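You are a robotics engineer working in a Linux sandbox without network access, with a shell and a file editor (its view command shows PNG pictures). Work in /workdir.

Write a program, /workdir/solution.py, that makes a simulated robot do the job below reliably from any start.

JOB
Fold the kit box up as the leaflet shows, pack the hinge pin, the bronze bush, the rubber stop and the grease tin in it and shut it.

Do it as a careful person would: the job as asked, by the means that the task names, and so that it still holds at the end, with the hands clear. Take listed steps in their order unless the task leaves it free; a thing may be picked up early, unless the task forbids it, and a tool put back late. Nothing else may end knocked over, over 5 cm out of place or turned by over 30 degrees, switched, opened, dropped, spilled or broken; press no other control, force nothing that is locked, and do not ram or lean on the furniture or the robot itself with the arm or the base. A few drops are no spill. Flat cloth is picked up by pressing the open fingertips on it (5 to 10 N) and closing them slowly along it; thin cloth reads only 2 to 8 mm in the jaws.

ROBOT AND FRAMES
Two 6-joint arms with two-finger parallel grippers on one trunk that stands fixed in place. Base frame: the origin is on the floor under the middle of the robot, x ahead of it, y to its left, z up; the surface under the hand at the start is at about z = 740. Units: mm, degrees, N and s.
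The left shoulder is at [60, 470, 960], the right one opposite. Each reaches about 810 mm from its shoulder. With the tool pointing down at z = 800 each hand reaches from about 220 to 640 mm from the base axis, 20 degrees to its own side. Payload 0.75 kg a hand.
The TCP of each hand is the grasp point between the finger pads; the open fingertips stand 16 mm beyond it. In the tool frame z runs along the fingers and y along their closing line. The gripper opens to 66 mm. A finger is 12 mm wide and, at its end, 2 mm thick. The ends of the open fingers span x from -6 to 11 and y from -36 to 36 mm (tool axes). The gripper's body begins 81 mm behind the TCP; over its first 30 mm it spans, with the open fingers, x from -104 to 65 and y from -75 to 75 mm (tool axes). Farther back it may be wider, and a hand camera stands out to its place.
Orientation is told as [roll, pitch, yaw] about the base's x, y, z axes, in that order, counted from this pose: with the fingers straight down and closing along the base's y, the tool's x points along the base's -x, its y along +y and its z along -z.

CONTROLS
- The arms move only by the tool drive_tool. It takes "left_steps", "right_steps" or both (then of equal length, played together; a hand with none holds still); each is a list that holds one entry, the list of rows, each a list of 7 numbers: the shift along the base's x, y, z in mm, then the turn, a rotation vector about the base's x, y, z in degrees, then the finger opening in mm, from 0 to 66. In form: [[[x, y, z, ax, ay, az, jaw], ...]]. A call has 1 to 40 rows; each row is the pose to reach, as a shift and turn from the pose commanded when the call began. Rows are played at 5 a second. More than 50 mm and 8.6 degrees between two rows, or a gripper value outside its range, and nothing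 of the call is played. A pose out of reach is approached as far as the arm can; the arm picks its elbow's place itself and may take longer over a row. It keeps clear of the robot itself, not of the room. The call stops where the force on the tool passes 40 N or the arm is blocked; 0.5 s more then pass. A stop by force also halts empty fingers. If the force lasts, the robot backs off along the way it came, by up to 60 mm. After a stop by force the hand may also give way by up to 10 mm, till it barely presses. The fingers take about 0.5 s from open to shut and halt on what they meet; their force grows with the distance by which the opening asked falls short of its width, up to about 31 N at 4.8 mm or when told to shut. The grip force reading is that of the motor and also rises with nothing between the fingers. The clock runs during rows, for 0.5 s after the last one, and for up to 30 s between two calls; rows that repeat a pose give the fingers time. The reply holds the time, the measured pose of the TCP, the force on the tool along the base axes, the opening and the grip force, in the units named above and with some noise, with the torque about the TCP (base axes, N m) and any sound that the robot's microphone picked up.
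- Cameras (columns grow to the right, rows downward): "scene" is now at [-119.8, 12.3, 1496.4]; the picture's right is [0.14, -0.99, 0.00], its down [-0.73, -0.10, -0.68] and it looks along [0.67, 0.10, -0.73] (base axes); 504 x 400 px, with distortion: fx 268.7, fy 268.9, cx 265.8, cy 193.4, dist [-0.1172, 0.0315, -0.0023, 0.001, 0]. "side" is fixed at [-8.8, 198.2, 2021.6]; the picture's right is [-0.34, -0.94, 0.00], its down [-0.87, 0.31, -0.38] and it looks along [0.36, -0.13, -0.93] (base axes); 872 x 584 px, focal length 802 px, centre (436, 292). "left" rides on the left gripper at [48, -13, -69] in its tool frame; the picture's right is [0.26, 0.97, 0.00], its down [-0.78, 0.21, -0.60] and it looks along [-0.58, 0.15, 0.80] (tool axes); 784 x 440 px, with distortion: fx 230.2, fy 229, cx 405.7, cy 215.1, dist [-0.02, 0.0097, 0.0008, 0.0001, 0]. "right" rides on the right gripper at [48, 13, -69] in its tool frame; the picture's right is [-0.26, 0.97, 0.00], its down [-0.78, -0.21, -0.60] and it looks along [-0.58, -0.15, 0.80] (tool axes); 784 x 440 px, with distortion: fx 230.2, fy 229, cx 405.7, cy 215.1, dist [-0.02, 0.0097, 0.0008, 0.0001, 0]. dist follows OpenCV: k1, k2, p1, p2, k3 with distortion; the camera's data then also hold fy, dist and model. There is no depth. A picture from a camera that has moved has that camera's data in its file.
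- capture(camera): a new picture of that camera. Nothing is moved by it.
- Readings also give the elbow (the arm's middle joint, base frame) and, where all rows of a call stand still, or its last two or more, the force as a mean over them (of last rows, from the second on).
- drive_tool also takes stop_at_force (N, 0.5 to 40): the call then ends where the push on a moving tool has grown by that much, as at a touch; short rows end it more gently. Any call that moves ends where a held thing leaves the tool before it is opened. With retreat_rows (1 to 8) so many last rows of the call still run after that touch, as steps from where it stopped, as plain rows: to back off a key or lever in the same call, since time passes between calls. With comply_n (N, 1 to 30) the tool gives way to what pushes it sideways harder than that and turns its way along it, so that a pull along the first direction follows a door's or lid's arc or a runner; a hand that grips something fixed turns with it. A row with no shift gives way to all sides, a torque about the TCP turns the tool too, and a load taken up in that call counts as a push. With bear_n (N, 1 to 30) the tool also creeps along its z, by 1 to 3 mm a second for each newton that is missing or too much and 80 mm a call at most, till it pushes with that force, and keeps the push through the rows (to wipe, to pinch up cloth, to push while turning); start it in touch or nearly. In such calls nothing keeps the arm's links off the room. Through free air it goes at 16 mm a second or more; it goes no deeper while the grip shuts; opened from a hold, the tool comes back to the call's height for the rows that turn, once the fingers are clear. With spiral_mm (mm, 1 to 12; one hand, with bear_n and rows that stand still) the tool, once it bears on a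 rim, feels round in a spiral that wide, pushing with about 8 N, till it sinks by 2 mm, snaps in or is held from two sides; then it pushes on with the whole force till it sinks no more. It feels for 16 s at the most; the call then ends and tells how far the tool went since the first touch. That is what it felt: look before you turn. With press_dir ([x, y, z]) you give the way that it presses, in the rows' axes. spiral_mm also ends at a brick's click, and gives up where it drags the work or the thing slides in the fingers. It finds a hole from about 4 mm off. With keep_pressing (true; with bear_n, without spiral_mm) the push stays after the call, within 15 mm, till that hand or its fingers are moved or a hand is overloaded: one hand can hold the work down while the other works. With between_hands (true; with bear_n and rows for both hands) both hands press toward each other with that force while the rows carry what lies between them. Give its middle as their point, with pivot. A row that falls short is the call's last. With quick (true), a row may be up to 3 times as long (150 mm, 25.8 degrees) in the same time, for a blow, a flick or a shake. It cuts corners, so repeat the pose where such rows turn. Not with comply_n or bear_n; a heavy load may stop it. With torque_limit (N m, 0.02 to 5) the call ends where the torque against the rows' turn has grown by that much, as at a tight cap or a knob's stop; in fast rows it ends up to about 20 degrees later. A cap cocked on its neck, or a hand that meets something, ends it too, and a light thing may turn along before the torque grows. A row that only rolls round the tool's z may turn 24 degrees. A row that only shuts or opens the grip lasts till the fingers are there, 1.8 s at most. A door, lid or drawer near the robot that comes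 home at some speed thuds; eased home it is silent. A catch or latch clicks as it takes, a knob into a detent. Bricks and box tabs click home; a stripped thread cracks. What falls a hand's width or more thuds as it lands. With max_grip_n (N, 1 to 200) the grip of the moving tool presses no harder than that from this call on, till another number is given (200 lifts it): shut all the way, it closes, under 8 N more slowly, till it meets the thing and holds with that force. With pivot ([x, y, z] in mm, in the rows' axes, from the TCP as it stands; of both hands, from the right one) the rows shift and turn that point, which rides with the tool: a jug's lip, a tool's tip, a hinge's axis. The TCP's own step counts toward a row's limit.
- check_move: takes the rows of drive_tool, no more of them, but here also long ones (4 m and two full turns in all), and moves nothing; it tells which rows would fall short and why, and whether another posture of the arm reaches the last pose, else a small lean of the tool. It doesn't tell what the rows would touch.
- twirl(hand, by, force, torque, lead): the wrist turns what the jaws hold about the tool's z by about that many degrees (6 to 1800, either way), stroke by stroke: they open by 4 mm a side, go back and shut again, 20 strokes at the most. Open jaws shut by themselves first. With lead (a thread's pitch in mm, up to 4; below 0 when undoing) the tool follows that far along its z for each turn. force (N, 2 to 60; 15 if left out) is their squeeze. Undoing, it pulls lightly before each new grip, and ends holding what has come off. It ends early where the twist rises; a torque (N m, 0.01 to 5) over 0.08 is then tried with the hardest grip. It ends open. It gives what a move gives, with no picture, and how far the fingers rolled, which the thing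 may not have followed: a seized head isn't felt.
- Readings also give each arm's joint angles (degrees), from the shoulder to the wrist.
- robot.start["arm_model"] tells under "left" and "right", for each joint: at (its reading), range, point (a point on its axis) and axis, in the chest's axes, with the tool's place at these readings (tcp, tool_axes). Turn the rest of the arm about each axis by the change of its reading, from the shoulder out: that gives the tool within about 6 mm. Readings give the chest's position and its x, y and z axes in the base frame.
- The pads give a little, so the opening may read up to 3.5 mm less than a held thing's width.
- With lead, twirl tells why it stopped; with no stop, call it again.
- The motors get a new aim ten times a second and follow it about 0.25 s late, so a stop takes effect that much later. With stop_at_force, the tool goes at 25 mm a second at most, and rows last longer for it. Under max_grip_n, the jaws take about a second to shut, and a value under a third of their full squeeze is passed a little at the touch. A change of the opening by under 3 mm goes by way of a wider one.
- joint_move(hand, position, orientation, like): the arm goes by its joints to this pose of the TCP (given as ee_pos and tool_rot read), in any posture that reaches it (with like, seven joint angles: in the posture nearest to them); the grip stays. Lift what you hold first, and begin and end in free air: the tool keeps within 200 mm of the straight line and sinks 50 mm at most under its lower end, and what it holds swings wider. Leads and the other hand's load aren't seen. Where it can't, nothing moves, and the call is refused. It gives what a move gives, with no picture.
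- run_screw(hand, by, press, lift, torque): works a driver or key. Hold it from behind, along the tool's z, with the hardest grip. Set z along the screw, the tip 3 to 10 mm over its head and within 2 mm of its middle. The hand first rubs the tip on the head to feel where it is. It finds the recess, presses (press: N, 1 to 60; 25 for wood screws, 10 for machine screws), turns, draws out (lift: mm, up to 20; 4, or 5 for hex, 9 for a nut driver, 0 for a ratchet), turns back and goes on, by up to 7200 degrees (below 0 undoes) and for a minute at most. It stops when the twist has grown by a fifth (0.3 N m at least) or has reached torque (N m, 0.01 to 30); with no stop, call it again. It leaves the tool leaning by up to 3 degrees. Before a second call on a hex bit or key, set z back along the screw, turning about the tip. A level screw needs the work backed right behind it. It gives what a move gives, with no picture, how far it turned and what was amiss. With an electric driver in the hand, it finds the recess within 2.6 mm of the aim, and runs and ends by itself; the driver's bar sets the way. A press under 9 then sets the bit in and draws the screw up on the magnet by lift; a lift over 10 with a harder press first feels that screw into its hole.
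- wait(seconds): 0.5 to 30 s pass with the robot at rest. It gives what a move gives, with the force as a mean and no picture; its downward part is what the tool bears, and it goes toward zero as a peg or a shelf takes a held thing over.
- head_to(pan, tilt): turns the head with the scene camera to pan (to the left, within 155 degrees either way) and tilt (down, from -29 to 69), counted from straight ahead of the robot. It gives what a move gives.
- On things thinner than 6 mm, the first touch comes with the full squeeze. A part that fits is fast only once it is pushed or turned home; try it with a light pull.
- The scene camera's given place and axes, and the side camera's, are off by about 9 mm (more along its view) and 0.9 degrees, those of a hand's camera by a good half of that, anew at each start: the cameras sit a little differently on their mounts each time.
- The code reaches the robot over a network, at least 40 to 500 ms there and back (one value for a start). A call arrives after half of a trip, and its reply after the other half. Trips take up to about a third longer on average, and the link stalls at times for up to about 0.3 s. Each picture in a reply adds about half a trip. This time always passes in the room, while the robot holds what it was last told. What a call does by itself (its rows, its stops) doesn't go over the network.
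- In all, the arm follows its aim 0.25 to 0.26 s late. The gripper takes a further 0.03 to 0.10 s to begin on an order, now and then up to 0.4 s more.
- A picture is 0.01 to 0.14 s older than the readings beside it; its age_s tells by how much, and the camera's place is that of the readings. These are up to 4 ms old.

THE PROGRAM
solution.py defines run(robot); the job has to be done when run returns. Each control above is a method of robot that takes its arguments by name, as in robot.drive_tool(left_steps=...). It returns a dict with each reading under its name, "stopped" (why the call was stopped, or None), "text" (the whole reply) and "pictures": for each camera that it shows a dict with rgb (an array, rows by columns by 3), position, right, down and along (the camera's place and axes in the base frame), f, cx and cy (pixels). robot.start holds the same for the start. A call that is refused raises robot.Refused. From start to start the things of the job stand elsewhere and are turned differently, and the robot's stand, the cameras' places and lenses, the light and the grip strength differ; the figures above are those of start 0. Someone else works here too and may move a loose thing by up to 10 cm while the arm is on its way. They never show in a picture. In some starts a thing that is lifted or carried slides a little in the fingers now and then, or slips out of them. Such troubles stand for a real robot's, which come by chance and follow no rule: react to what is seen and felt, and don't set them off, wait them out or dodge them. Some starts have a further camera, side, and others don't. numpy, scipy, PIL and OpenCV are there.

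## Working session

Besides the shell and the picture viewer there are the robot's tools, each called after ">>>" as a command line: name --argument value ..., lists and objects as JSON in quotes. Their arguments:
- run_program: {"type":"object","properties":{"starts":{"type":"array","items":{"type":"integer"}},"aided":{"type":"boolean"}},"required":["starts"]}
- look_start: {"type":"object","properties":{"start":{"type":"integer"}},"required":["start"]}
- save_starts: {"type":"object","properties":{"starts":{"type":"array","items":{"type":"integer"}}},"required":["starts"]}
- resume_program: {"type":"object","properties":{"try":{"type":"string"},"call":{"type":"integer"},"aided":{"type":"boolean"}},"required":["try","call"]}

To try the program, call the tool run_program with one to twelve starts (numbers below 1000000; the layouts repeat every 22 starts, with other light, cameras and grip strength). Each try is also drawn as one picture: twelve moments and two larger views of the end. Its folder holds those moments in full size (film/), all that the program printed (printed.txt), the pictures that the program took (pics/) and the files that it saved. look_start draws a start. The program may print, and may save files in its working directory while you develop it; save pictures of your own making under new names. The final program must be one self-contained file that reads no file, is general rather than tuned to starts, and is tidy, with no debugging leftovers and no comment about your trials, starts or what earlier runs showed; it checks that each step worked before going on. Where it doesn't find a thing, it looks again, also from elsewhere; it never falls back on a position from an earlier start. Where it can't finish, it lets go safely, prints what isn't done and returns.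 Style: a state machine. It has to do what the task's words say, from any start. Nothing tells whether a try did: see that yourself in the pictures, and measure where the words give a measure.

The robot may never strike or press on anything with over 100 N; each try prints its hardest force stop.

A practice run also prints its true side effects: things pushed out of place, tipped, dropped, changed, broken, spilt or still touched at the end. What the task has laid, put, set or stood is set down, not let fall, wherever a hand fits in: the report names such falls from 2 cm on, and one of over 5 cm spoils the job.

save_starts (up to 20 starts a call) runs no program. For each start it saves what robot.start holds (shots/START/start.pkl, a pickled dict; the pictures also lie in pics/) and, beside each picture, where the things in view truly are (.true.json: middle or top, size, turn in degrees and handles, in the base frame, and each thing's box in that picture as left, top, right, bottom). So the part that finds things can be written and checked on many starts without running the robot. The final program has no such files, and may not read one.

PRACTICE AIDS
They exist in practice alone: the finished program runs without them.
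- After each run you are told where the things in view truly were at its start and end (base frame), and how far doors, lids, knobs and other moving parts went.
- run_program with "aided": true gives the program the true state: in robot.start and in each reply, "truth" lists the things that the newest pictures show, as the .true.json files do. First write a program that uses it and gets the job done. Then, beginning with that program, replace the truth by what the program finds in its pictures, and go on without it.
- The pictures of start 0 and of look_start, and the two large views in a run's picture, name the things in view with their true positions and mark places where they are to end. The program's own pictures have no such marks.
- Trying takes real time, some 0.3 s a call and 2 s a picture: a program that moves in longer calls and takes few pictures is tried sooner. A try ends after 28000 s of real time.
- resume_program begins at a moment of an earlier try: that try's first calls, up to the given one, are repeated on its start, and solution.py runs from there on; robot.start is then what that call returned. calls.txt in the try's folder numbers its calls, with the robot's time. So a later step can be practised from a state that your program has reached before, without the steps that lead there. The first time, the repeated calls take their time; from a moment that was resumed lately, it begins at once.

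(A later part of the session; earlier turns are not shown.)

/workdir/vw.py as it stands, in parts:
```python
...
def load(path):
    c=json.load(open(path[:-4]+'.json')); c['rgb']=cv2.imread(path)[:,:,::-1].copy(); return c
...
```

```bash
cd /workdir && ls runs | tail -12 && ls runs/037_start10 runs/037_start10/film runs/037_start10/pics && cat runs/037_start10/notes.txt && cat runs/038_start10/notes.txt && ls pics start0/pics && cat src/30_sight.py
```

```text
027_start10
028_start10
029_start10
030_start10
031_start10
032_start10
033_start10
034_start10
035_start10
036_start10
037_start10
038_start10
runs/037_start10:
calls.pkl
calls.txt
film
film.png
log.pkl
marks.pkl
notes.txt
pics
printed.txt
solution.py

runs/037_start10/film:
00_631s.png
01_631s.png
02_631s.png
03_665s.png
04_665s.png
05_665s.png
06_665s.png
07_665s.png
08_665s.png
09_693s.png
10_693s.png
11_693s.png

runs/037_start10/pics:
406_left.json
406_left.png
407_right.json
407_right.png
== roll @348 t=0 #348 box 419,-33,0 fbe=84 ffe=85 fs=86 front=42 inner=29 nbe=87 nfe=87 ns=90 rim=4
   !call 361: stopped in row 2 (right hand): the held thing left the tool; the commanded pose is now the measured one
== rim @363 t=657.3 #363 box 419,-32,1 fbe=84 ffe=89 fs=85 front=88 inner=117 nbe=87 nfe=90 ns=90 rim=12
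roll 35 [-17.  33.   0.] j22 m[-0.  4.  3.] #365 box 418,-33,0 front=90 inner=130 rim=19
roll 28 [-15.  31.   0.] j19 m[ 0.  1. -1.] #367 box 417,-33,0 fs=87 rim=25
roll 21 [-14.  29.   1.] j16 m[ 1.  1. -3.] #369 box 417,-31,0 rim=32
roll 14 [-13.  28.   1.] j13 m[ 1. -0. -4.] #371 box 417,-31,0 inner=127 rim=40
roll 7 [-10.  26.   1.] j10 m[ 1. -0. -5.] #373 box 417,-31,0 inner=125 rim=48
roll 0 [-8. 25.  0.] j8 m[ 0. -1. -4.] #375 box 418,-30,0 inner=122 rim=58
roll -7 [-9. 25. -1.] j9 m[-1. -2. -5.] #377 box 419,-29,1 rim=59
roll -14 [-12.  26.  -4.] j11 m[-4. -4. -8.] #379 box 421,-27,2 TILT 1 inner=120
later [-12.  26.  -4.] j11 m[-4. -4. -8.] #380 box 421,-27,2 TILT 1 
== back @383 t=693.0 #383 box 419,-32,2 fbe=84 ffe=85 fs=88 front=52 inner=77 nbe=86 nfe=88 rim=34
== roll @348 t=0 #348 box 419,-33,0 fbe=84 ffe=85 fs=86 front=42 inner=29 nbe=87 nfe=87 ns=90 rim=4
  . [36. 58. -0.] j0 m[-0.  1.  2.] p[0. 0. 0.] #356 box 419,-33,0 front=54
  . [31. 53.  1.] j28 m[ 1. -4. -4.] p[-0.  2.  1.] #357 box 419,-33,0 ffe=88 front=76 inner=30 nfe=89
  . [12. 52.  2.] j26 m[ 2. -3. -0.] p[-0.  2. -3.] #358 box 418,-33,0 ffe=90 front=90 inner=36 rim=7
  . [ 3. 48.  6.] j27 m[ 6. -9.  1.] p[ 0.  7. -6.] #359 box 418,-33,0 inner=52 rim=15
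  . [ 1. 43.  7.] j31 m[  7. -10.   1.] p[ 0.  8. -8.] #360 box 418,-33,0 ffe=92 inner=61 nfe=94 rim=18
  . [ 1. 39.  8.] j34 m[  9. -10.  -0.] p[ 0.  7. -8.] #361 box 418,-33,0 ffe=97 inner=67 nfe=100
  . [ 1. 32.  8.] j32 m[ 9. -7.  3.] p[ 0.  5. -8.] #362 box 418,-33,0 inner=87
   !call 363: stopped in row 1 (right hand): the held thing left the tool; the commanded pose is now the measured one
  . [ 1. 30.  7.] j29 m[ 7. -4.  2.] p[ 0.  3. -7.] #364 box 419,-32,1 ffe=90 inner=106 nfe=90 rim=11
   !call 365: stopped in row 1 (right hand): the held thing left the tool; the commanded pose is now the measured one
  . [ 1. 30.  3.] j25 m[ 3. -2.  0.] p[ 0.  1. -6.] #366 box 421,-31,1 front=87 inner=115
  . [ 1. 31.  3.] j22 m[ 3. -2. -1.] p[ 0.  0. -6.] #367 box 422,-31,1 inner=122
== rim @367 t=660.0 #367 box 422,-31,1 fbe=84 ffe=89 fs=86 front=88 inner=122 nbe=87 nfe=90 ns=90 rim=12
roll 35 [-14.  41.   3.] j17 m[3. 0. 1.] #369 box 422,-31,2 front=90 inner=134
roll 28 [-13.  39.   3.] j14 m[ 3. -1. -2.] #371 box 422,-31,1 fs=88 rim=17
roll 21 [-13.  38.   3.] j13 m[ 3. -1. -3.] #373 box 422,-31,1 rim=22
roll 14 [-12.  37.   2.] j12 m[ 2. -2. -4.] #375 box 423,-31,1 rim=27
roll 7 [-12.  37.   1.] j11 m[ 1. -2. -5.] #377 box 424,-30,1 inner=131 rim=32
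roll 0 [-12.  36.   0.] j11 m[-0. -3. -5.] #379 box 425,-30,1 inner=129 rim=37
roll -7 [-12.  35.  -2.] j11 m[-2. -3. -6.] #381 box 427,-29,1 inner=128 rim=42
later [-12.  35.  -2.] j11 m[-2. -3. -6.] #382 box 427,-28,1 fs=90
== back @385 t=691.6 #385 box 427,-31,1 fbe=84 ffe=85 fs=88 front=52 inner=80 nbe=86 nfe=88 rim=22
pics:
a.png
b.png
leaf.png
m_scene0.png
m_scene1.png
m_side0.png
m_side1.png
v.png

start0/pics:
000_left.json
000_left.png
000_right.json
000_right.png
000_scene.json
000_scene.png
000_side.json
000_side.png


# ---------------------------------------------------------------- seeing

FINGER_OUTLINE = (((14.6, 11.45, -10), (9.3, 0.4, 16)), ((9.3, 0, 16), (-1, 0, 16)), ((-1, 0, 16), (-13.05, 3.1, -20)))


class View:
    """A picture with its camera, whose place can be corrected."""

    def __init__(self, picture):
        self.picture = picture
        self.eye = np.array(picture["position"], float)
        axes = np.stack([picture[k] for k in ("right", "down", "along")], 1)
        self.axes = Rotation.from_matrix(axes).as_matrix()
        self.doubt = vec(15, 15, 15, 3, 3, 3)
        self.rgb = cv2.GaussianBlur(np.asarray(picture["rgb"], np.float32), (0, 0), 0.7)
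        self.light = self.rgb.mean(2)
        self.tan = self.rgb[..., 0] - self.rgb[..., 2]
        self.hue = self.tan / (self.light + 10)

    def nudge(self, by):
        self.eye, self.axes = self.eye + by[:3], turn(by[3:]) @ self.axes

    def project(self, points):
        c = self.picture
        local = (points - self.eye) @ self.axes
        depth = np.maximum(local[..., 2], 0.35 * np.hypot(local[..., 0], local[..., 1]) + 1e-6)
        x, y = local[..., 0] / depth, local[..., 1] / depth
        k1, k2, p1, p2, k3 = c.get("dist", np.zeros(5))
        r = x * x + y * y
        bulge = 1 + r * (k1 + r * (k2 + r * k3))
        x, y = x * bulge + 2 * p1 * x * y + p2 * (r + 2 * x * x), y * bulge + p1 * (r + 2 * y * y) + 2 * p2 * x * y
        return np.stack([c["cx"] + c["f"] * x, c["cy"] + c.get("fy", c["f"]) * y], -1)

    def shows(self, pixels, border=3):
        return ((pixels > border) & (pixels < vec(*self.light.shape[::-1]) - 1 - border)).all(-1)

    def across(self, points, along, outward):
        """Pixels of edge points and the unit normals of the edges in the picture."""
        pixels = self.project(points)
        tangent = self.project(points + 0.1 * along) - pixels
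        normals = unit(tangent[:, ::-1] * vec(1, -1) + 1e-12)
        sense = ((self.project(points + 0.1 * outward) - pixels) * normals).sum(1)
        return pixels, normals * np.where(sense < 0, -1, 1)[:, None]

    def slopes(self, points, normals):
        """Pixels across each edge per mm that its point moves, and per unit that the camera is nudged."""
        pixels = self.project(points)
        per_mm = np.stack([((self.project(points + 0.1 * e) - pixels) * normals).sum(1) * 10 for e in np.eye(3)], 1)
        return per_mm, -np.hstack([per_mm, np.cross(points - self.eye, per_mm) * RAD])

    def from_above(self, xs, ys, height):
        """The picture laid on a level plane, rows along x; also which cells it shows."""
        grid = np.stack(np.broadcast_arrays(xs[:, None], ys[None, :], height), -1)
        pixels = self.project(grid).astype(np.float32)
        return cv2.remap(self.rgb, pixels[..., 0], pixels[..., 1], cv2.INTER_LINEAR), self.shows(pixels, 1)


def peaks(response, offsets, weight=1.0):
    """Sub-pixel offset and height of the best peak in each row."""
    inner = response[:, 1:-1]
    tops = (inner >= response[:, :-2]) & (inner >= response[:, 2:])
    score = (response * weight)[:, 1:-1] * tops
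    best, rows = score.argmax(1) + 1, np.arange(len(response))
    a, b, c = response[rows, best - 1], response[rows, best], response[rows, best + 1]
    shift = np.clip(0.5 * (a - c) / (a - 2 * b + c - 1e-9), -1, 1)
    return offsets[best] + shift * (offsets[1] - offsets[0]), score.max(1)


def fit_flat(view, card, reaches=(20, 10, 5, 3, 3)):
    """Moves the camera until the flat card's outline fits. Gives the fit's information matrix or None."""
    points, outward, _ = card.edges()
    beside = np.isfinite(card.hits(view.eye, points + 6 * outward)).any(0)
    points, outward = points[~beside], outward[~beside]
    points[:, 2] += np.where(((view.eye - points) * outward).sum(1) > 0, -HALF, HALF)
    along = np.cross(UP, outward)
    pixels, normals = view.across(points, along, outward)
    shown = view.shows(pixels)
    if shown.sum() < 40:
        return None
    lit = cv2.erode(view.light, np.ones((5, 5))) > 0.22 * np.percentile(view.light, 85)
    hue, axes, total = np.where(lit, cv2.blur(view.hue, (3, 3)), np.nan), view.axes, np.zeros(6)
    span = np.arange(-2, 2.01, 1 / view.doubt[3]) * view.doubt[3]

    def contrast(tilt):
        view.axes = turn(tilt) @ axes
        moved = view.project(points[shown])
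        return np.nansum(np.clip(sample(hue, moved - 6 * normals[shown]) - sample(hue, moved + 6 * normals[shown]), -0.5, 0.5))

    total[3:] = max((axes @ vec(a, b, 0) for a in span for b in span), key=contrast)
    view.axes = turn(total[3:]) @ axes
    for reach in reaches:
        pixels, normals = view.across(points, along, outward)
        offsets = np.arange(-reach - 3, reach + 3.1, 0.5)
        line = pixels[:, None] + normals[:, None] * offsets[:, None]
        tan, light, tint = (sample(image, line) for image in (view.tan, view.light, view.hue))
        plain = (tint[:, :-12] - tint[:, 12:] > 0.25) & (light[:, 12:] > 0.25 * light[:, :-12])
        found, strength = peaks(tan[:, 5:-7] - tan[:, 7:-5], offsets[6:-6], plain)
        good = view.shows(pixels) & (strength > 4)
        if good.sum() < 40:
            return None
        slope, step, scale = view.slopes(points[good], normals[good])[1], np.zeros(6), reach
        for _ in range(6):
            weight = 1 / (1 + ((found[good] - slope @ step) / scale) ** 2)
            information = slope.T @ (slope * weight[:, None])
            step = np.linalg.solve(information + np.diag(view.doubt ** -2),
                                   slope.T @ (weight * found[good]) - total / view.doubt ** 2)
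            scale = max(0.6, reach / 8, scale / 2)
        view.nudge(step)
        total += step
    close = np.abs(found[good] - slope @ step) < 0.8
    return information if close.sum() > max(40, 0.7 * good.sum()) else None


def flat_mask(card, xs, ys):
    mask = np.zeros((len(xs), len(ys)), np.float32)
    for name, (matrix, shift) in card.frames().items():
        corners = (PANELS[name].corners @ matrix.T + shift)[:, 1::-1]
        cv2.fillConvexPoly(mask, np.round((corners - (ys[0], xs[0])) / (xs[1] - xs[0]) * 16).astype(np.int32), 1, shift=4)
    return mask


def find_flat(view):
    """The flat card that best explains the tan patch on the table, and how well it does."""
    xs, ys, around = np.arange(-150, 1000, 5.0), np.arange(-750, 750, 5.0), np.arange(-340, 341, 5.0)
    rgb, shown = view.from_above(xs, ys, TABLE + 3)
    tan = (rgb[..., 0] - rgb[..., 2]) * shown
    middle = tan[(xs > 250) & (xs < 650)][:, np.abs(ys) < 450]
    low, high = np.percentile(middle, (30, 90))
    tan = np.clip((tan - low) / (high - low + 1e-6), 0, 1).astype(np.float32)
    best = (-np.inf, None)
    for hand in (1, -1):
        for yaw in range(-88, 90, 4):
            inside = flat_mask(Card(0, 0, yaw, hand), around, around)
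            ring = cv2.dilate(inside, np.ones((9, 9))) - inside
            score = cv2.matchTemplate(tan, inside / inside.sum() - ring / ring.sum(), cv2.TM_CCORR)
            row, column = np.unravel_index(score.argmax(), score.shape)
            if score.max() > best[0]:
                best = (score.max(), Card(xs[row] + 340, ys[column] + 340, yaw, hand))
    return best[1], best[0]


def fit_mount(arm, pictures):
    """Shift and turn of the hand camera on its mount, from the open fingers in its pictures; with information."""
    view = View(dict(pictures[0], rgb=np.mean([p["rgb"] for p in pictures], 0)))
    view.eye, view.axes = arm.mount
    points, along = [], []
    for s in (1, -1):
        for ends in FINGER_OUTLINE:
            a, b = (np.array(ends) + vec(0, 33, 0)) * vec(1, s, 1)
            points += [a + (b - a) * part for part in np.linspace(0.15, 0.85, 9)]
            along += [unit(b - a) * s] * 9
    points, along = np.array(points), np.array(along)
    outward = np.cross(unit(points - view.eye), along)
    normals = view.across(points, along, outward)[1]
    shifts = np.stack(np.meshgrid(*[np.arange(-18, 18.1, 1.2)] * 3), -1).reshape(-1, 1, 3)
    pixels, shade = view.project(points - shifts), np.log(np.clip(view.light, 10, 80))
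    total = np.r_[shifts[(sample(shade, pixels + 4 * normals) - sample(shade, pixels - 4 * normals)).sum(1).argmax(), 0], 0, 0, 0]
    view.nudge(total)
    prior = vec(4, 4, 5, 0.3, 0.3, 0.3) ** -2
    for reach in (8, 5, 3, 3):
        pixels, normals = view.across(points, along, outward)
        offsets = np.arange(-reach - 1, reach + 1.1, 0.5)
        light = sample(view.light, pixels[:, None] + normals[:, None] * offsets[:, None])
        found = peaks(light[:, 4:] - light[:, :-4], offsets[2:-2])[0]
        slope, step = view.slopes(points, normals)[1], np.zeros(6)
        for scale in (reach, 2, 1):
            weight = 1 / (1 + ((found - slope @ step) / scale) ** 2)
            information = slope.T @ (slope * weight[:, None]) + np.diag(prior)
            step = np.linalg.solve(information, slope.T @ (weight * found) - prior * total)
        view.nudge(step)
        total += step
    return total, information


def hand_view(arm, picture):
    """The view of a hand camera, placed as well as the arm's errors are known."""
    view = View(picture)
    axes = view.axes @ Rotation.from_matrix(arm.mount[1]).as_matrix().T
    view.joints = arm.solve(Pose(view.eye + axes @ (TIP - arm.mount[0]), axes, 0))
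    tcp, true_axes = arm.chain(arm.true_joints(view.joints))[2:]
    view.eye = tcp + true_axes @ (arm.mount[0] + arm.mount_error[:3])
    view.axes = true_axes @ turn(arm.mount_error[3:]) @ axes.T @ view.axes
    return view


ERROR_DOUBT = vec(1, 1, 1, 2, 2, 2, 0.01, 0.2, 0.2, 0.25, 0.25, 0.25, 0.01, 0.1, 0.15, 0.5, 0.5, 0.5)


def calibrate(arms, pictures, card):
    """Finds both arms' errors and the card's place from hand pictures of the flat card.

    Gives the number of pictures that fitted for each arm."""
    size = 24 * len(arms) + 3
    fixed, pull, rows, counts = np.zeros((size, size)), np.zeros(size), [], []
    fixed[-3:, -3:] = np.diag(vec(20, 20, 3) ** -2)
    for index, arm in enumerate(arms):
        joints, mount = slice(24 * index, 24 * index + 18), slice(24 * index + 18, 24 * index + 24)
        fixed[joints, joints] = np.diag(ERROR_DOUBT ** -2)
        pull[joints] = -arm.errors / ERROR_DOUBT ** 2
        arm.mount_error, fixed[mount, mount] = fit_mount(arm, pictures[arm])
        counts.append(0)
        for picture in pictures[arm]:
            view = hand_view(arm, picture)
            eye, axes = view.eye, view.axes
            information = fit_flat(view, card)
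            if information is None:
                continue
            points, spins, _, tool = arm.chain(arm.true_joints(view.joints))
            slope = np.zeros((6, size))
            slope[:, joints] = np.vstack([np.cross(spins, eye - points).T * RAD, spins.T]) @ arm.error_basis(view.joints)
            slope[:, mount] = np.kron(np.eye(2), tool)
            slope[0, -3] = slope[1, -2] = -1
            slope[:, -1] = -np.r_[np.cross(UP, eye - card.at(0, 0, 0)) * RAD, UP]
            spread = np.linalg.inv(information + 1e-4 * np.eye(6)) + np.diag(vec(0.7, 0.7, 0.5, 0.15, 0.15, 0.15) ** 2)
            rows.append((slope, np.r_[view.eye - eye, rotvec(view.axes @ axes.T)], np.linalg.inv(spread)))
            counts[-1] += 1
    trust = np.ones(len(rows))
    for _ in range(5):
        found = np.linalg.solve(fixed + sum(t * a.T @ w @ a for t, (a, _, w) in zip(trust, rows)),
                                pull + sum(t * a.T @ w @ b for t, (a, b, w) in zip(trust, rows)))
        trust = [1 / (1 + (a @ found - b) @ w @ (a @ found - b) / 20) for a, b, w in rows]
    for a, b, w in rows: note("cal", (a @ found - b).round(1), round((a @ found - b) @ w @ (a @ found - b), 1))  # DEV
    for index, arm in enumerate(arms):
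        arm.errors = arm.errors + found[24 * index:24 * index + 18]
        arm.mount_error = arm.mount_error + found[24 * index + 18:24 * index + 24]
    card.state[:3] += found[-3:]
    return counts
```

View /workdir/start0/pics/000_side.png

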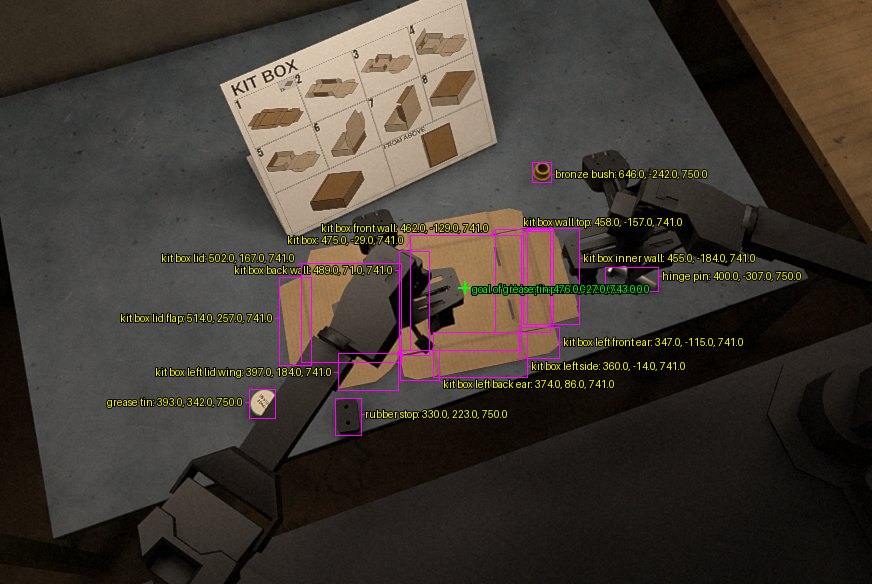

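View /workdir/runs/037_start10/film.png

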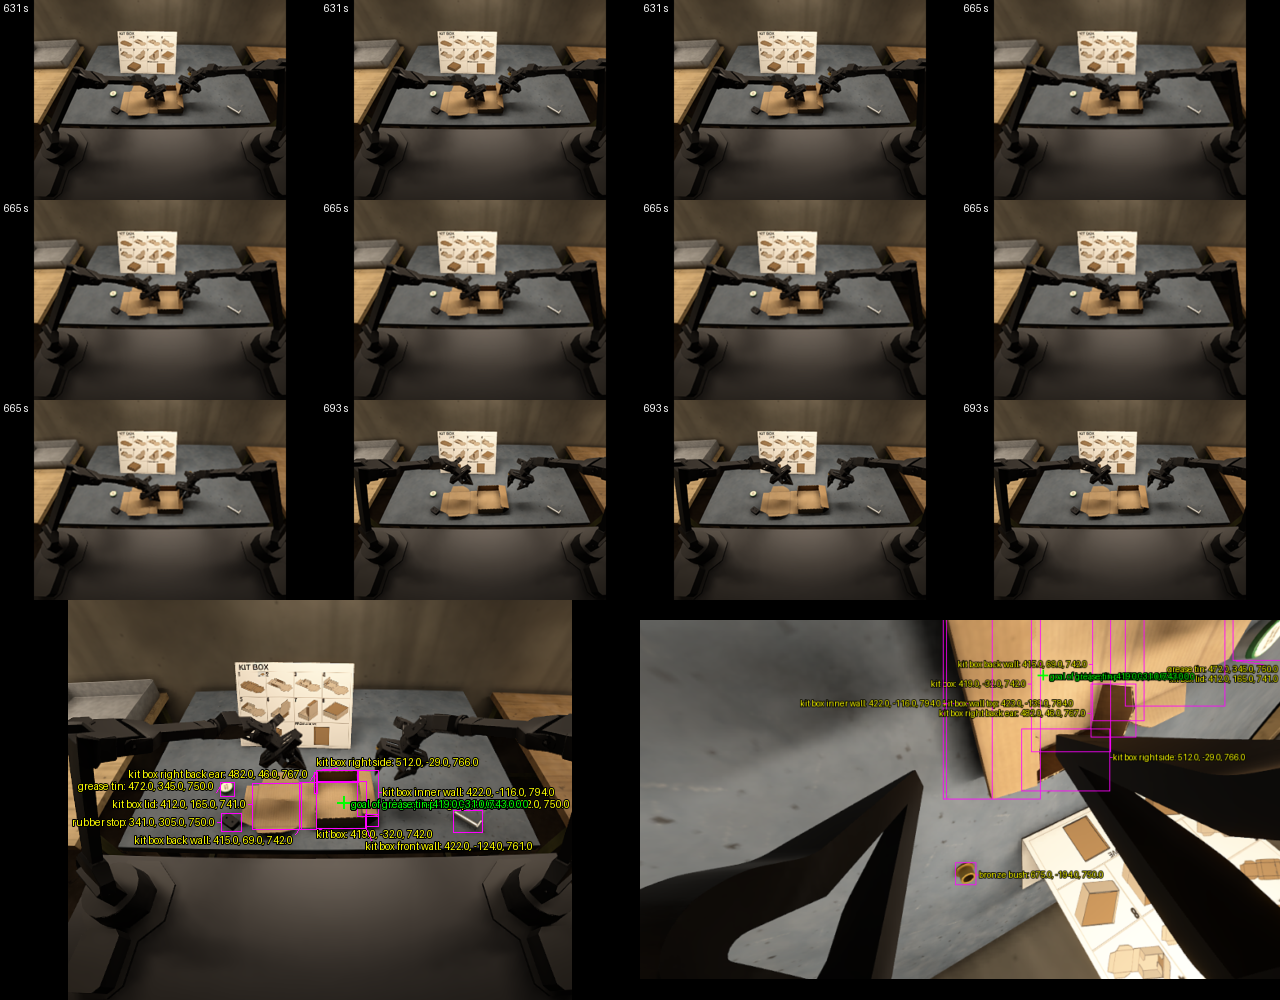

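View /workdir/pics/leaf.png

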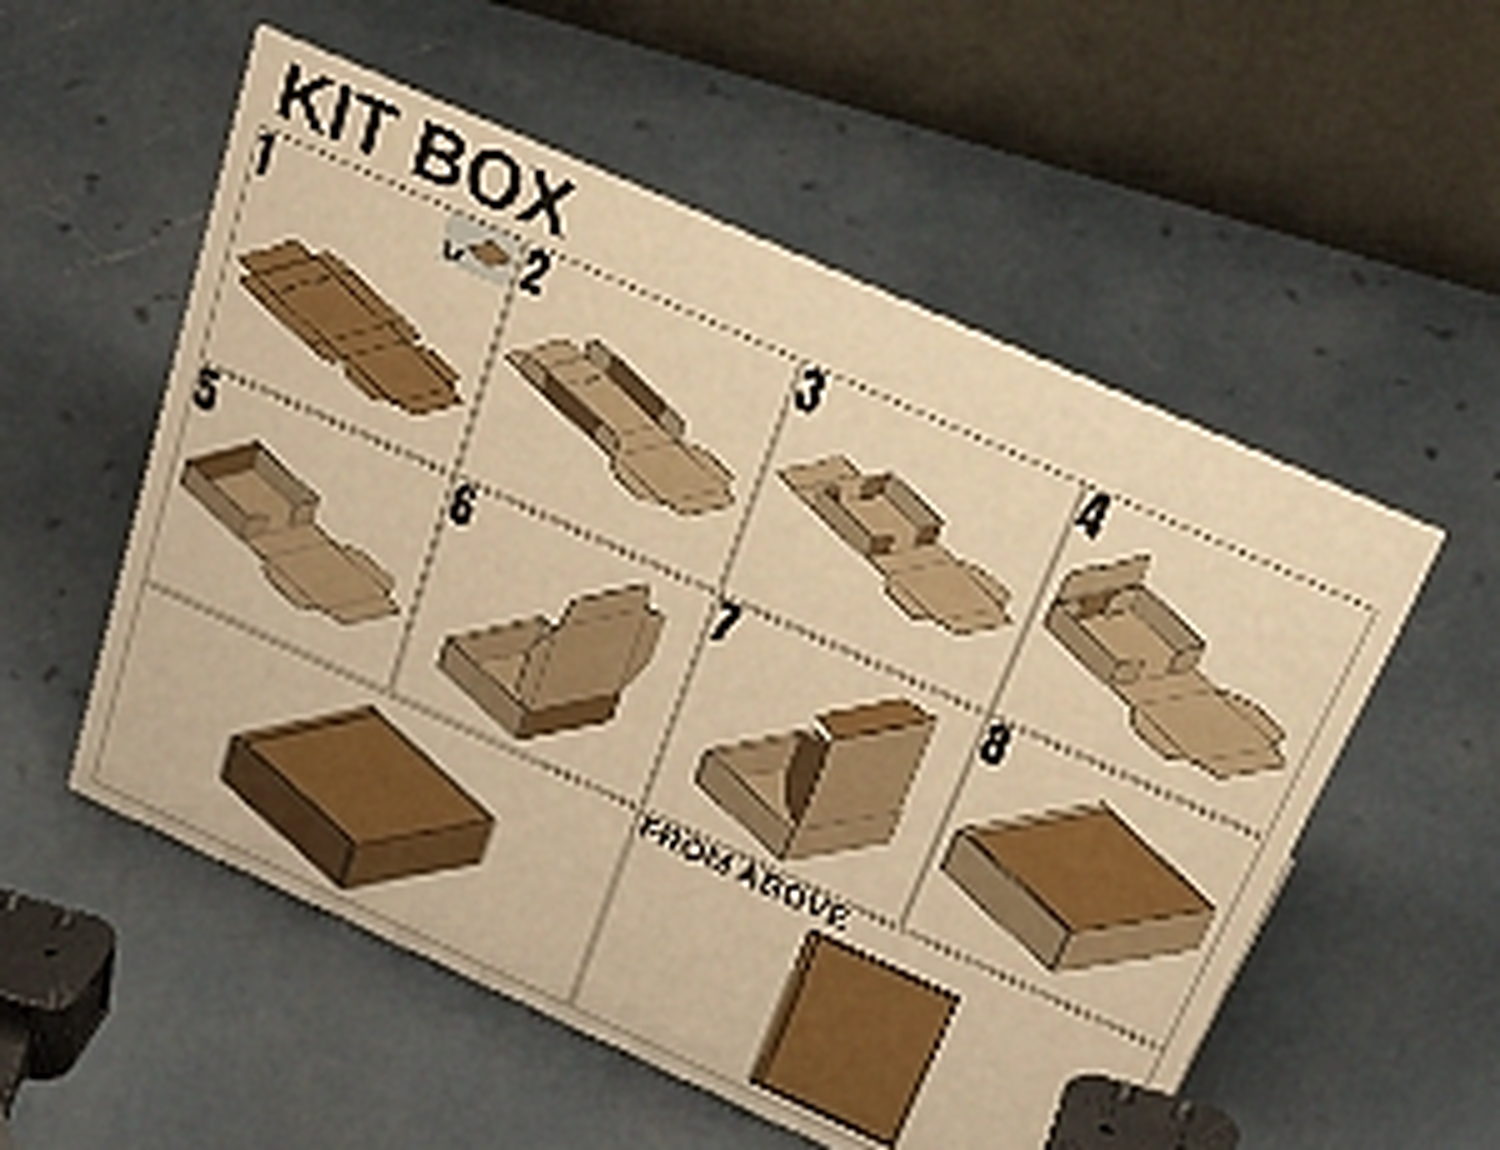

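```bash
cd /workdir && python3 -c "
import json,glob
for f in sorted(glob.glob('shots/10/pics/*true.json'))[:1]:
    for t in json.load(open(f)) if isinstance(json.load(open(f)),list) else json.load(open(f)).get('things',[]): print(t)
"; cat runs/033_start10/notes.txt runs/034_start10/notes.txt runs/035_start10/notes.txt runs/036_start10/notes.txt | cut -c1-170
```

```text
{'name': 'kit box', 'centre': [398.0, -78.0, 741.0], 'size': [183.0, 153.0, 3.0], 'yaw': -6.0, 'tilt': 0, 'foot_top_z': [740.0, 743.0], 'box': [120, -14, 298, 159]}
{'name': 'hinge pin', 'centre': [347.0, -432.0, 750.0], 'size': [84.0, 33.0, 22.0], 'yaw': -134.0, 'tilt': 2, 'foot_top_z': [738.0, 762.0]}
{'name': 'kit box inside', 'top': [398.0, -76.0, 743.0], 'size': [156.0, 116.0], 'yaw': -6.0}
{'name': 'bronze bush', 'centre': [675.0, -194.0, 750.0], 'size': [34.0, 34.0, 20.0], 'yaw': -173.0, 'tilt': 0, 'foot_top_z': [740.0, 760.0], 'box': [174, 233, 201, 252]}
{'name': 'rubber stop', 'centre': [344.0, 301.0, 750.0], 'size': [52.0, 34.0, 20.0], 'yaw': -116.0, 'tilt': 0, 'foot_top_z': [740.0, 760.0], 'box': [495, 104, 540, 148]}
{'name': 'grease tin', 'centre': [472.0, 345.0, 750.0], 'size': [46.0, 46.0, 20.0], 'yaw': 21.0, 'tilt': 0, 'foot_top_z': [740.0, 760.0], 'box': [493, 190, 516, 204]}
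{'name': 'kit box left lid wing', 'centre': [314.0, 132.0, 741.0], 'handles': [[301.0, 145.0, 741.0]], 'moves': 'turns', 'axis': [0.1, 0.99, 0.0], 'pivot': [332.0, 127.0, 741.0], 'now': 0.0, 'shut_open': [90.0, 0.0], 'box': [346, 38, 449, 101]}
{'name': 'kit box lid', 'centre': [419.0, 118.0, 741.0], 'moves': 'turns', 'axis': [0.99, -0.1, 0.0], 'pivot': [411.0, 47.0, 741.0], 'now': 0.0, 'shut_open': [90.0, 0.0], 'box': [326, 60, 450, 204]}
{'name': 'kit box left back ear', 'centre': [293.0, 34.0, 741.0], 'handles': [[305.0, 54.0, 741.0]], 'moves': 'turns', 'axis': [0.99, -0.1, 0.0], 'pivot': [290.0, 7.0, 741.0], 'now': 0.0, 'shut_open': [90.0, 0.0], 'box': [293, -10, 352, 55]}
{'name': 'kit box back wall', 'centre': [409.0, 23.0, 741.0], 'moves': 'turns', 'axis': [0.99, -0.1, 0.0], 'pivot': [406.0, -2.0, 741.0], 'now': -0.0, 'shut_open': [90.0, 0.0], 'box': [290, 37, 343, 152]}
{'name': 'kit box lid flap', 'centre': [428.0, 209.0, 741.0], 'handles': [[429.0, 222.0, 741.0]], 'moves': 'turns', 'axis': [0.99, -0.1, 0.0], 'pivot': [426.0, 189.0, 741.0], 'now': 0.0, 'shut_open': [90.0, 0.0], 'box': [407, 108, 470, 202]}
{'name': 'kit box left front ear', 'centre': [272.0, -168.0, 741.0], 'handles': [[280.0, -191.0, 741.0]], 'moves': 'turns', 'axis': [-0.99, 0.1, 0.0], 'pivot': [274.0, -139.0, 741.0], 'now': -0.0, 'shut_open': [90.0, 0.0]}
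{'name': 'kit box front wall', 'centre': [388.0, -179.0, 741.0], 'moves': 'turns', 'axis': [-0.99, 0.1, 0.0], 'pivot': [390.0, -154.0, 741.0], 'now': -0.0, 'shut_open': [90.0, 0.0], 'box': [52, -20, 170, 147]}
{'name': 'kit box wall top', 'centre': [385.0, -206.0, 741.0], 'moves': 'turns', 'axis': [-0.99, 0.1, 0.0], 'pivot': [385.0, -203.0, 741.0], 'now': -0.0, 'shut_open': [90.0, 0.0], 'box': [42, -21, 122, 133]}
{'name': 'kit box left side', 'centre': [283.0, -66.0, 741.0], 'moves': 'turns', 'axis': [0.1, 0.99, 0.0], 'pivot': [307.0, -68.0, 741.0], 'now': 0.0, 'shut_open': [90.0, 0.0], 'box': [179, -11, 296, 37]}
{'name': 'kit box inner wall', 'centre': [382.0, -234.0, 741.0], 'handles': [[380.0, -250.0, 741.0]], 'moves': 'turns', 'axis': [-0.99, 0.1, 0.0], 'pivot': [384.0, -210.0, 741.0], 'now': -0.0, 'shut_open': [90.0, 0.0], 'box': [-30, -29, 116, 132]}
== roll @348 t=0 #348 box 419,-33,0 fbe=84 ffe=85 fs=86 front=42 inner=29 nbe=87 nfe=87 ns=90 rim=4
  . [35. 57. -0.] j0 m[-0.  1.  0.] p[0. 0. 0.] #353 box 419,-33,0 front=55
  . [27. 54.  2.] j21 m[ 2. -3. -2.] p[ 0.  3. -1.] #354 box 419,-33,0 ffe=88 front=76 nfe=89
  . [ 7. 55.  2.] j18 m[ 2. -2.  0.] p[ 1.  3. -3.] #355 box 419,-33,0 ffe=90 front=90 inner=33 rim=6
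  . [ 4. 53.  2.] j18 m[ 2. -2.  0.] p[ 1.  4. -8.] #356 box 419,-33,0 inner=45 rim=12
  . [ 4. 51.  2.] j19 m[ 2. -1. -1.] p[ 1.  2. -9.] #357 box 419,-33,0 inner=52 rim=14
  . [ 4. 44.  1.] j22 m[ 1. -1.  1.] p[  1.   1. -12.] #358 box 419,-33,0 inner=69 rim=18
  . [ 4. 45.  1.] j21 m[ 1. -3.  0.] p[  1.   0. -12.] #359 box 419,-33,0 inner=74
  . [ 8. 41.  1.] j19 m[2. 1. 2.] p[  0.  -1. -10.] #360 box 419,-33,0 front=86 inner=105
  . [ 5. 43.  1.] j16 m[ 1.  0. -1.] p[ 0. -1. -7.] #361 box 419,-33,0 inner=110
  . [ 3. 39. -1.] j16 m[-1. -1. -3.] p[ 1. -1. -5.] #362 box 419,-33,0 front=90 inner=124
  . [ 2. 34. -4.] j18 m[ -4.  -1. -10.] p[ 1. -1. -4.] #363 box 419,-33,0 inner=128 rim=21
squeezed [-13.  33.  -4.] j14 m[-4.  1. -9.] #364 box 419,-33,0 rim=29
later [-13.  33.  -4.] j14 m[-4.  1. -9.] #365 box 419,-33,0 rim=37
later [-13.  33.  -4.] j14 m[-4.  1. -9.] #366 box 419,-33,0 fs=88 inner=124 rim=51
== back @369 t=668.2 #369 box 419,-33,0 fbe=84 ffe=85 fs=88 front=52 inner=74 nbe=87 nfe=88 rim=24
== roll @348 t=0 #348 box 419,-33,0 fbe=84 ffe=85 fs=86 front=42 inner=29 nbe=87 nfe=87 ns=90 rim=4
   !call 358: stopped in row 2 (right hand): the held thing left the tool; the commanded pose is now the measured one
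   !call 360: stopped in row 1 (right hand): the held thing left the tool; the commanded pose is now the measured one
later [-15.  37.  -3.] j14 m[ -3.  -4. -14.] #363 box 420,-30,0 ffe=90 front=90 inner=129 nfe=90 rim=24
later [-14.  36.  -3.] j14 m[ -3.  -4. -14.] #364 box 420,-30,0 
later [-14.  36.  -3.] j13 m[ -3.  -4. -14.] #365 box 420,-30,0 fs=88 inner=131
later [-14.  36.  -3.] j13 m[ -3.  -4. -14.] #366 box 420,-30,0 
later [-14.  36.  -3.] j13 m[ -3.  -4. -14.] #367 box 420,-30,0 
later [-13.  36.  -3.] j12 m[ -3.  -4. -14.] #368 box 420,-30,0 inner=133
== rim @368 t=675.6 #368 box 420,-30,0 fbe=84 ffe=90 fs=89 front=90 inner=133 nbe=87 nfe=90 ns=90 rim=25
leant [-13.  35.  -3.] j12 m[ -3.  -4. -15.] #370 box 420,-30,0 
8.2
   !call 371: left hand out of reach, approached as far as the arm can: row 7 (row 7: joint 2 at its end (1 is at the shoulder); short by 12.0 mm and 1.0 degrees)
f reach' in r['text']): raise RuntimeError('stop')
                                                                                                       ^^^^^^^^^^^^^^^^^^^^^^^^^^
RuntimeError: stop

== roll @348 t=0 #348 box 419,-33,0 fbe=84 ffe=85 fs=86 front=42 inner=29 nbe=87 nfe=87 ns=90 rim=4
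  . [54. 47.  3.] j58 m[ 3. -2. -0.] p[ 0.  1. -0.] #351 box 419,-33,0 ffe=88 front=76 inner=31 nfe=89
  . [25. 52.  2.] j45 m[ 1. -1.  2.] p[ 1.  1. -2.] #352 box 419,-33,0 ffe=89 front=88 inner=34 rim=6
  . [10. 53. -0.] j40 m[-1.  3.  2.] p[ 0.  0. -1.] #353 box 419,-33,0 front=90 inner=41 rim=9
  . [ 4. 45. -1.] j42 m[-1.  0.  0.] p[ 0.  1. -2.] #354 box 419,-33,0 inner=54 rim=14
  . [ 3. 35. -2.] j49 m[-2. -1. -2.] p[-0. -1. -2.] #355 box 419,-33,0 front=88 inner=69 rim=16
  . [ 3. 33. -2.] j40 m[-2.  0. -3.] p[-1. -1. -2.] #356 box 419,-33,0 front=90 inner=84 rim=14
  . [ 4. 31.  0.] j32 m[-0.  1.  0.] p[-0. -1. -4.] #357 box 419,-33,0 front=87 inner=109
  . [ 3. 30.  1.] j28 m[ 1. -1.  1.] p[-0. -0. -4.] #358 box 419,-33,0 front=90 inner=123 rim=12
  . [ 3. 28.  2.] j31 m[ 2.  1. -1.] p[-0. -1. -3.] #359 box 419,-33,0 inner=125
  . [ 3. 18. -0.] j37 m[-0.  1.  1.] p[ 1.  0. -4.] #360 box 419,-33,0 rim=8
  . [ 3. 14. -2.] j36 m[-2.  0. -2.] p[ 0.  0. -3.] #361 box 419,-33,0 inner=128
  . [ 3.  5. -1.] j30 m[-1. -1.  2.] p[ 0.  0. -4.] #362 box 418,-34,0 inner=135
later [-19.   1.   3.] j25 m[ 3. -3.  5.] #364 box 414,-37,0 fs=89 rim=15
later [-18.   1.   3.] j25 m[ 3. -2.  5.] #365 box 414,-37,0 inner=137
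later [-18.   1.   4.] j25 m[ 4. -2.  5.] #366 box 414,-37,0 rim=14
later [-18.   1.   4.] j25 m[ 4. -2.  5.] #367 box 413,-37,0 
== rim @367 t=670.7 #367 box 413,-37,0 fbe=84 ffe=90 fs=90 front=90 inner=138 nbe=87 nfe=90 ns=90 rim=13
== roll @348 t=0 #348 box 419,-33,0 fbe=84 ffe=85 fs=86 front=42 inner=29 nbe=87 nfe=87 ns=90 rim=4
held [-21.  29.   1.] j24 m[ 1. -1.  1.] #359 box 419,-33,0 ffe=90 front=90 inner=128 nfe=90 rim=16
== rim @359 t=651.3 #359 box 419,-33,0 fbe=84 ffe=90 fs=86 front=90 inner=128 nbe=87 nfe=90 ns=90 rim=16
press 3 [ 1. -1.  5.] 22.4 [-10.  51. 105.] j0 m[-0. -6.  7.] #363 box 418,-34,1 inner=130
press 12 [ 0. -2.  4.] 22.4 [-28.  33.  97.] j0 m[ -8. -24.  25.] #364 box 418,-34,1 
press 20 [ 0. -0.  9.] 22.1 [-48.  19.  84.] j0 m[-21. -44.  39.] #365 box 418,-34,1 ns=87
press 26 [ 4. -8. 10.] 22.1 [-60.  10.  77.] j0 m[-28. -56.  48.] #366 box 418,-33,1 
press 28 [ 3. -4. 12.] 22.1 [-60.  10.  77.] j0 m[-28. -56.  48.] #367 box 418,-33,1 
press 30 [ 2.  2. 17.] 22.1 [-60.  10.  77.] j0 m[-28. -56.  48.] #368 box 418,-33,1 
press 32 [ 5. -2. 18.] 22.1 [-60.  10.  77.] j0 m[-28. -55.  48.] #369 box 418,-33,1 
press 34 [ 4.  5. 21.] 22.1 [-60.  10.  77.] j0 m[-28. -55.  48.] #370 box 418,-33,1 
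squeezed [-15.  28.   2.] j16 m[ 2. -3. -4.] #371 box 418,-33,1 fs=88 inner=129 rim=28
== back @374 t=684.9 #374 box 417,-93,1 TILT 12 back=2 fbe=84 ffe=89 fs=88 front=84 inner=108 nbe=86 nfe=89 ns=88 rim=20
```

```bash
cd /workdir && grep -H -E "rim|inner|wall top" runs/0{0,1}*/notes.txt runs/02[0-4]*/notes.txt 2>/dev/null | grep -v "^runs/02[34].*== [eod]" | cut -c1-210 | head -50; echo; cat runs/025_start10/notes.txt | grep -A30 "== up" | cut -c1-170 | head -40
```

```text
runs/016_start13/notes.txt:rolled -10 out [44.9 14.   1.3] in [-14.9   4.5] miss [ 1.3  0.4 -0.5] jaw 60.5 F [-8. -8. 20.] #86 box 438,-62,-3 inner=7 rim=8
runs/016_start13/notes.txt:down       out [50.8  1.4  1.2] in [-15.1   4.3] miss [ 1.2  0.4 -0.5] jaw 65.9 F [7. 5. 8.] #88 box 438,-62,-3 inner=0 rim=1
runs/016_start13/notes.txt:rolled -36 out [29.6 39.2 -1.1] in [-16.    5.8] miss [-1.2  0.1 -2. ] jaw 56.6 F [-12. -14.  27.] #90 box 439,-62,-2 inner=31 rim=19
runs/016_start13/notes.txt:== c_nw @92 t=141.3 #92 box 441,-60,-2 inner=9 ns=17 rim=4
runs/016_start13/notes.txt:== c_fw @109 t=167.4 #109 box 455,-67,-2 inner=9 ns=17
runs/016_start13/notes.txt:== c_fl @125 t=190.7 #125 box 445,-63,1 inner=9
runs/016_start13/notes.txt:== o_ns @139 t=214.4 #139 box 452,-72,0 flap=22 inner=9
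runs/016_start13/notes.txt:== o_fs @156 t=241.4 #156 box 445,-69,0 inner=9 ns=62 rim=4
runs/016_start13/notes.txt:== e_nb @174 t=268.0 #174 box 445,-70,0 inner=9 ns=62 rim=4
runs/016_start13/notes.txt:== e_fb @189 t=292.4 #189 box 457,-81,0 inner=9 ns=66 rim=4
runs/018_start13/notes.txt:inner 1.0 #105 box 435,-52,-2 fs=8 ns=8
runs/018_start13/notes.txt:rolled     out [31.9 33.6 -1.4] in [-8.8  6.1] miss [-1.7 -3.  -2.4] jaw 49.1 F [-9. -8. 15.] #112 box 437,-51,-2 inner=31 rim=10
runs/018_start13/notes.txt:inner 9.7 #116 box 439,-48,-2 fs=8 inner=10 ns=8
runs/018_start13/notes.txt:== c_nw @116 t=162.8 #116 box 439,-48,-2 fs=8 inner=10 ns=8
runs/018_start13/notes.txt:near wing 8.0 #128 box 439,-49,-2 inner=10 ns=8 nw=8
runs/018_start13/notes.txt:== c_fw @128 t=180.3 #128 box 439,-49,-2 inner=10 ns=8 nw=8
runs/018_start13/notes.txt:flap 0.3 #164 box 444,-48,-1 fw=8 inner=10 nw=8
runs/018_start13/notes.txt:flap 13.9 #178 box 445,-50,-2 fw=8 flap=14 inner=10 nw=8
runs/018_start13/notes.txt:== drag2 @178 t=245.4 #178 box 445,-50,-2 fw=8 flap=14 inner=10 nw=8
runs/018_start13/notes.txt:== o_ns @192 t=261.0 #192 box 433,-49,0 fs=8 fw=8 flap=14 inner=10 nw=8
runs/018_start13/notes.txt:== o_fs @214 t=290.1 #214 box 432,-49,0 fs=8 fw=8 inner=10 ns=8
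runs/018_start13/notes.txt:== e_nb @239 t=319.6 #239 box 429,-50,-2 fs=76 inner=10 nw=8
runs/018_start13/notes.txt:== e_fb @253 t=342.7 #253 box 430,-49,-2 fs=76 inner=10 ns=8 nw=8
runs/018_start13/notes.txt:== e_nf @267 t=364.2 #267 box 430,-49,-2 fbe=88 fs=72 fw=8 inner=10 ns=8
runs/018_start13/notes.txt:== e_ff @281 t=387.4 #281 box 429,-48,-2 fbe=88 fs=72 inner=10 ns=8
runs/018_start13/notes.txt:== roll @293 t=407.2 #293 box 429,-48,-2 fbe=88 ffe=90 fs=71 inner=10 ns=8
runs/018_start13/notes.txt:== end @313 t=439.8 #313 box 428,-48,-2 fbe=88 ffe=90 fs=71 inner=10
runs/018_start7/notes.txt:inner -0.6 #128 box 433,-50,-1 fs=7 ns=18
runs/018_start7/notes.txt:rolled     out [32.  32.  -2.3] in [-8.3  4.5] miss [-2.4  0.5  0.1] jaw 48.8 F [ -9. -12.  13.] #135 box 434,-49,-1 inner=2
runs/018_start7/notes.txt:inner 2.1 #139 box 435,-48,-1 fs=7 inner=2 ns=18
runs/018_start7/notes.txt:rolled     out [34.7 32.6 -1.7] in [-6.1  4.7] miss [-2.   0.6 -1. ] jaw 49.4 F [-12. -11.  14.] #150 box 436,-47,0 inner=28 rim=15
runs/018_start7/notes.txt:inner 7.4 #154 box 438,-45,0 fs=7 inner=7 ns=18
runs/018_start7/notes.txt:== c_nw @154 t=245.4 #154 box 438,-45,0 fs=7 inner=7 ns=18
runs/018_start7/notes.txt:near wing 7.1 #166 box 438,-46,0 inner=7 ns=18 nw=7
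runs/018_start7/notes.txt:== c_fw @166 t=265.4 #166 box 438,-46,0 inner=7 ns=18 nw=7
runs/018_start7/notes.txt:flap 1.0 #210 box 444,-45,0 inner=7 nw=7
runs/018_start7/notes.txt:flap 1.4 #222 box 446,-46,0 inner=7 nw=7
runs/018_start7/notes.txt:flap 21.0 #233 box 450,-51,-1 flap=21 inner=7 nw=7
runs/018_start7/notes.txt:== drag2 @233 t=372.8 #233 box 450,-51,-1 flap=21 inner=7 nw=7
runs/018_start7/notes.txt:== o_ns @248 t=392.7 #248 box 425,-55,-1 flap=21 inner=7 ns=18 nw=7
runs/018_start7/notes.txt:== o_fs @273 t=429.8 #273 box 423,-54,-1 fs=7 inner=7 nfe=-18 ns=81
runs/018_start7/notes.txt:== e_nb @300 t=465.9 #300 box 421,-55,-2 fs=77 inner=8 nbe=-18 ns=81
runs/018_start7/notes.txt:== e_fb @315 t=492.8 #315 box 436,-71,1 fs=77 inner=8 nfe=-18 ns=81 nw=7
runs/019_start10/notes.txt:inner 10 6 |+5 -15 dh-2.3 F22 |+2 -15 dh-2.1 F21 |-11 -17 dh29.3 F21  => 5
runs/019_start10/notes.txt:inner 10 6 |+5 -14 dh-2.3 F22 |+2 -14 dh-2.0 F20 |-12 -15 dh28.7 F19  => 9
runs/019_start10/notes.txt:== drag2 @190 t=281.5 #190 box 419,-46,-5 fw=10 flap=20 inner=9 rim=3
runs/019_start13/notes.txt:inner 10 3 |+6 -14 dh-2.7 F23 |+0 -14 dh-2.5 F21 |-14 -16 dh30.5 F23  => 8
runs/019_start13/notes.txt:== drag2 @162 t=213.4 #162 box 431,-60,0 fw=23 flap=23 inner=8
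runs/019_start6/notes.txt:inner 10 6 |+4 -16 dh-2.3 F24 |-0 -16 dh-2.3 F24 |-13 -17 dh28.8 F22  => 5
runs/019_start6/notes.txt:inner 10 6 |+2 -17 dh-2.7 F23 |-1 -16 dh-2.4 F23 |-14 -18 dh28.4 F22  => 9
```

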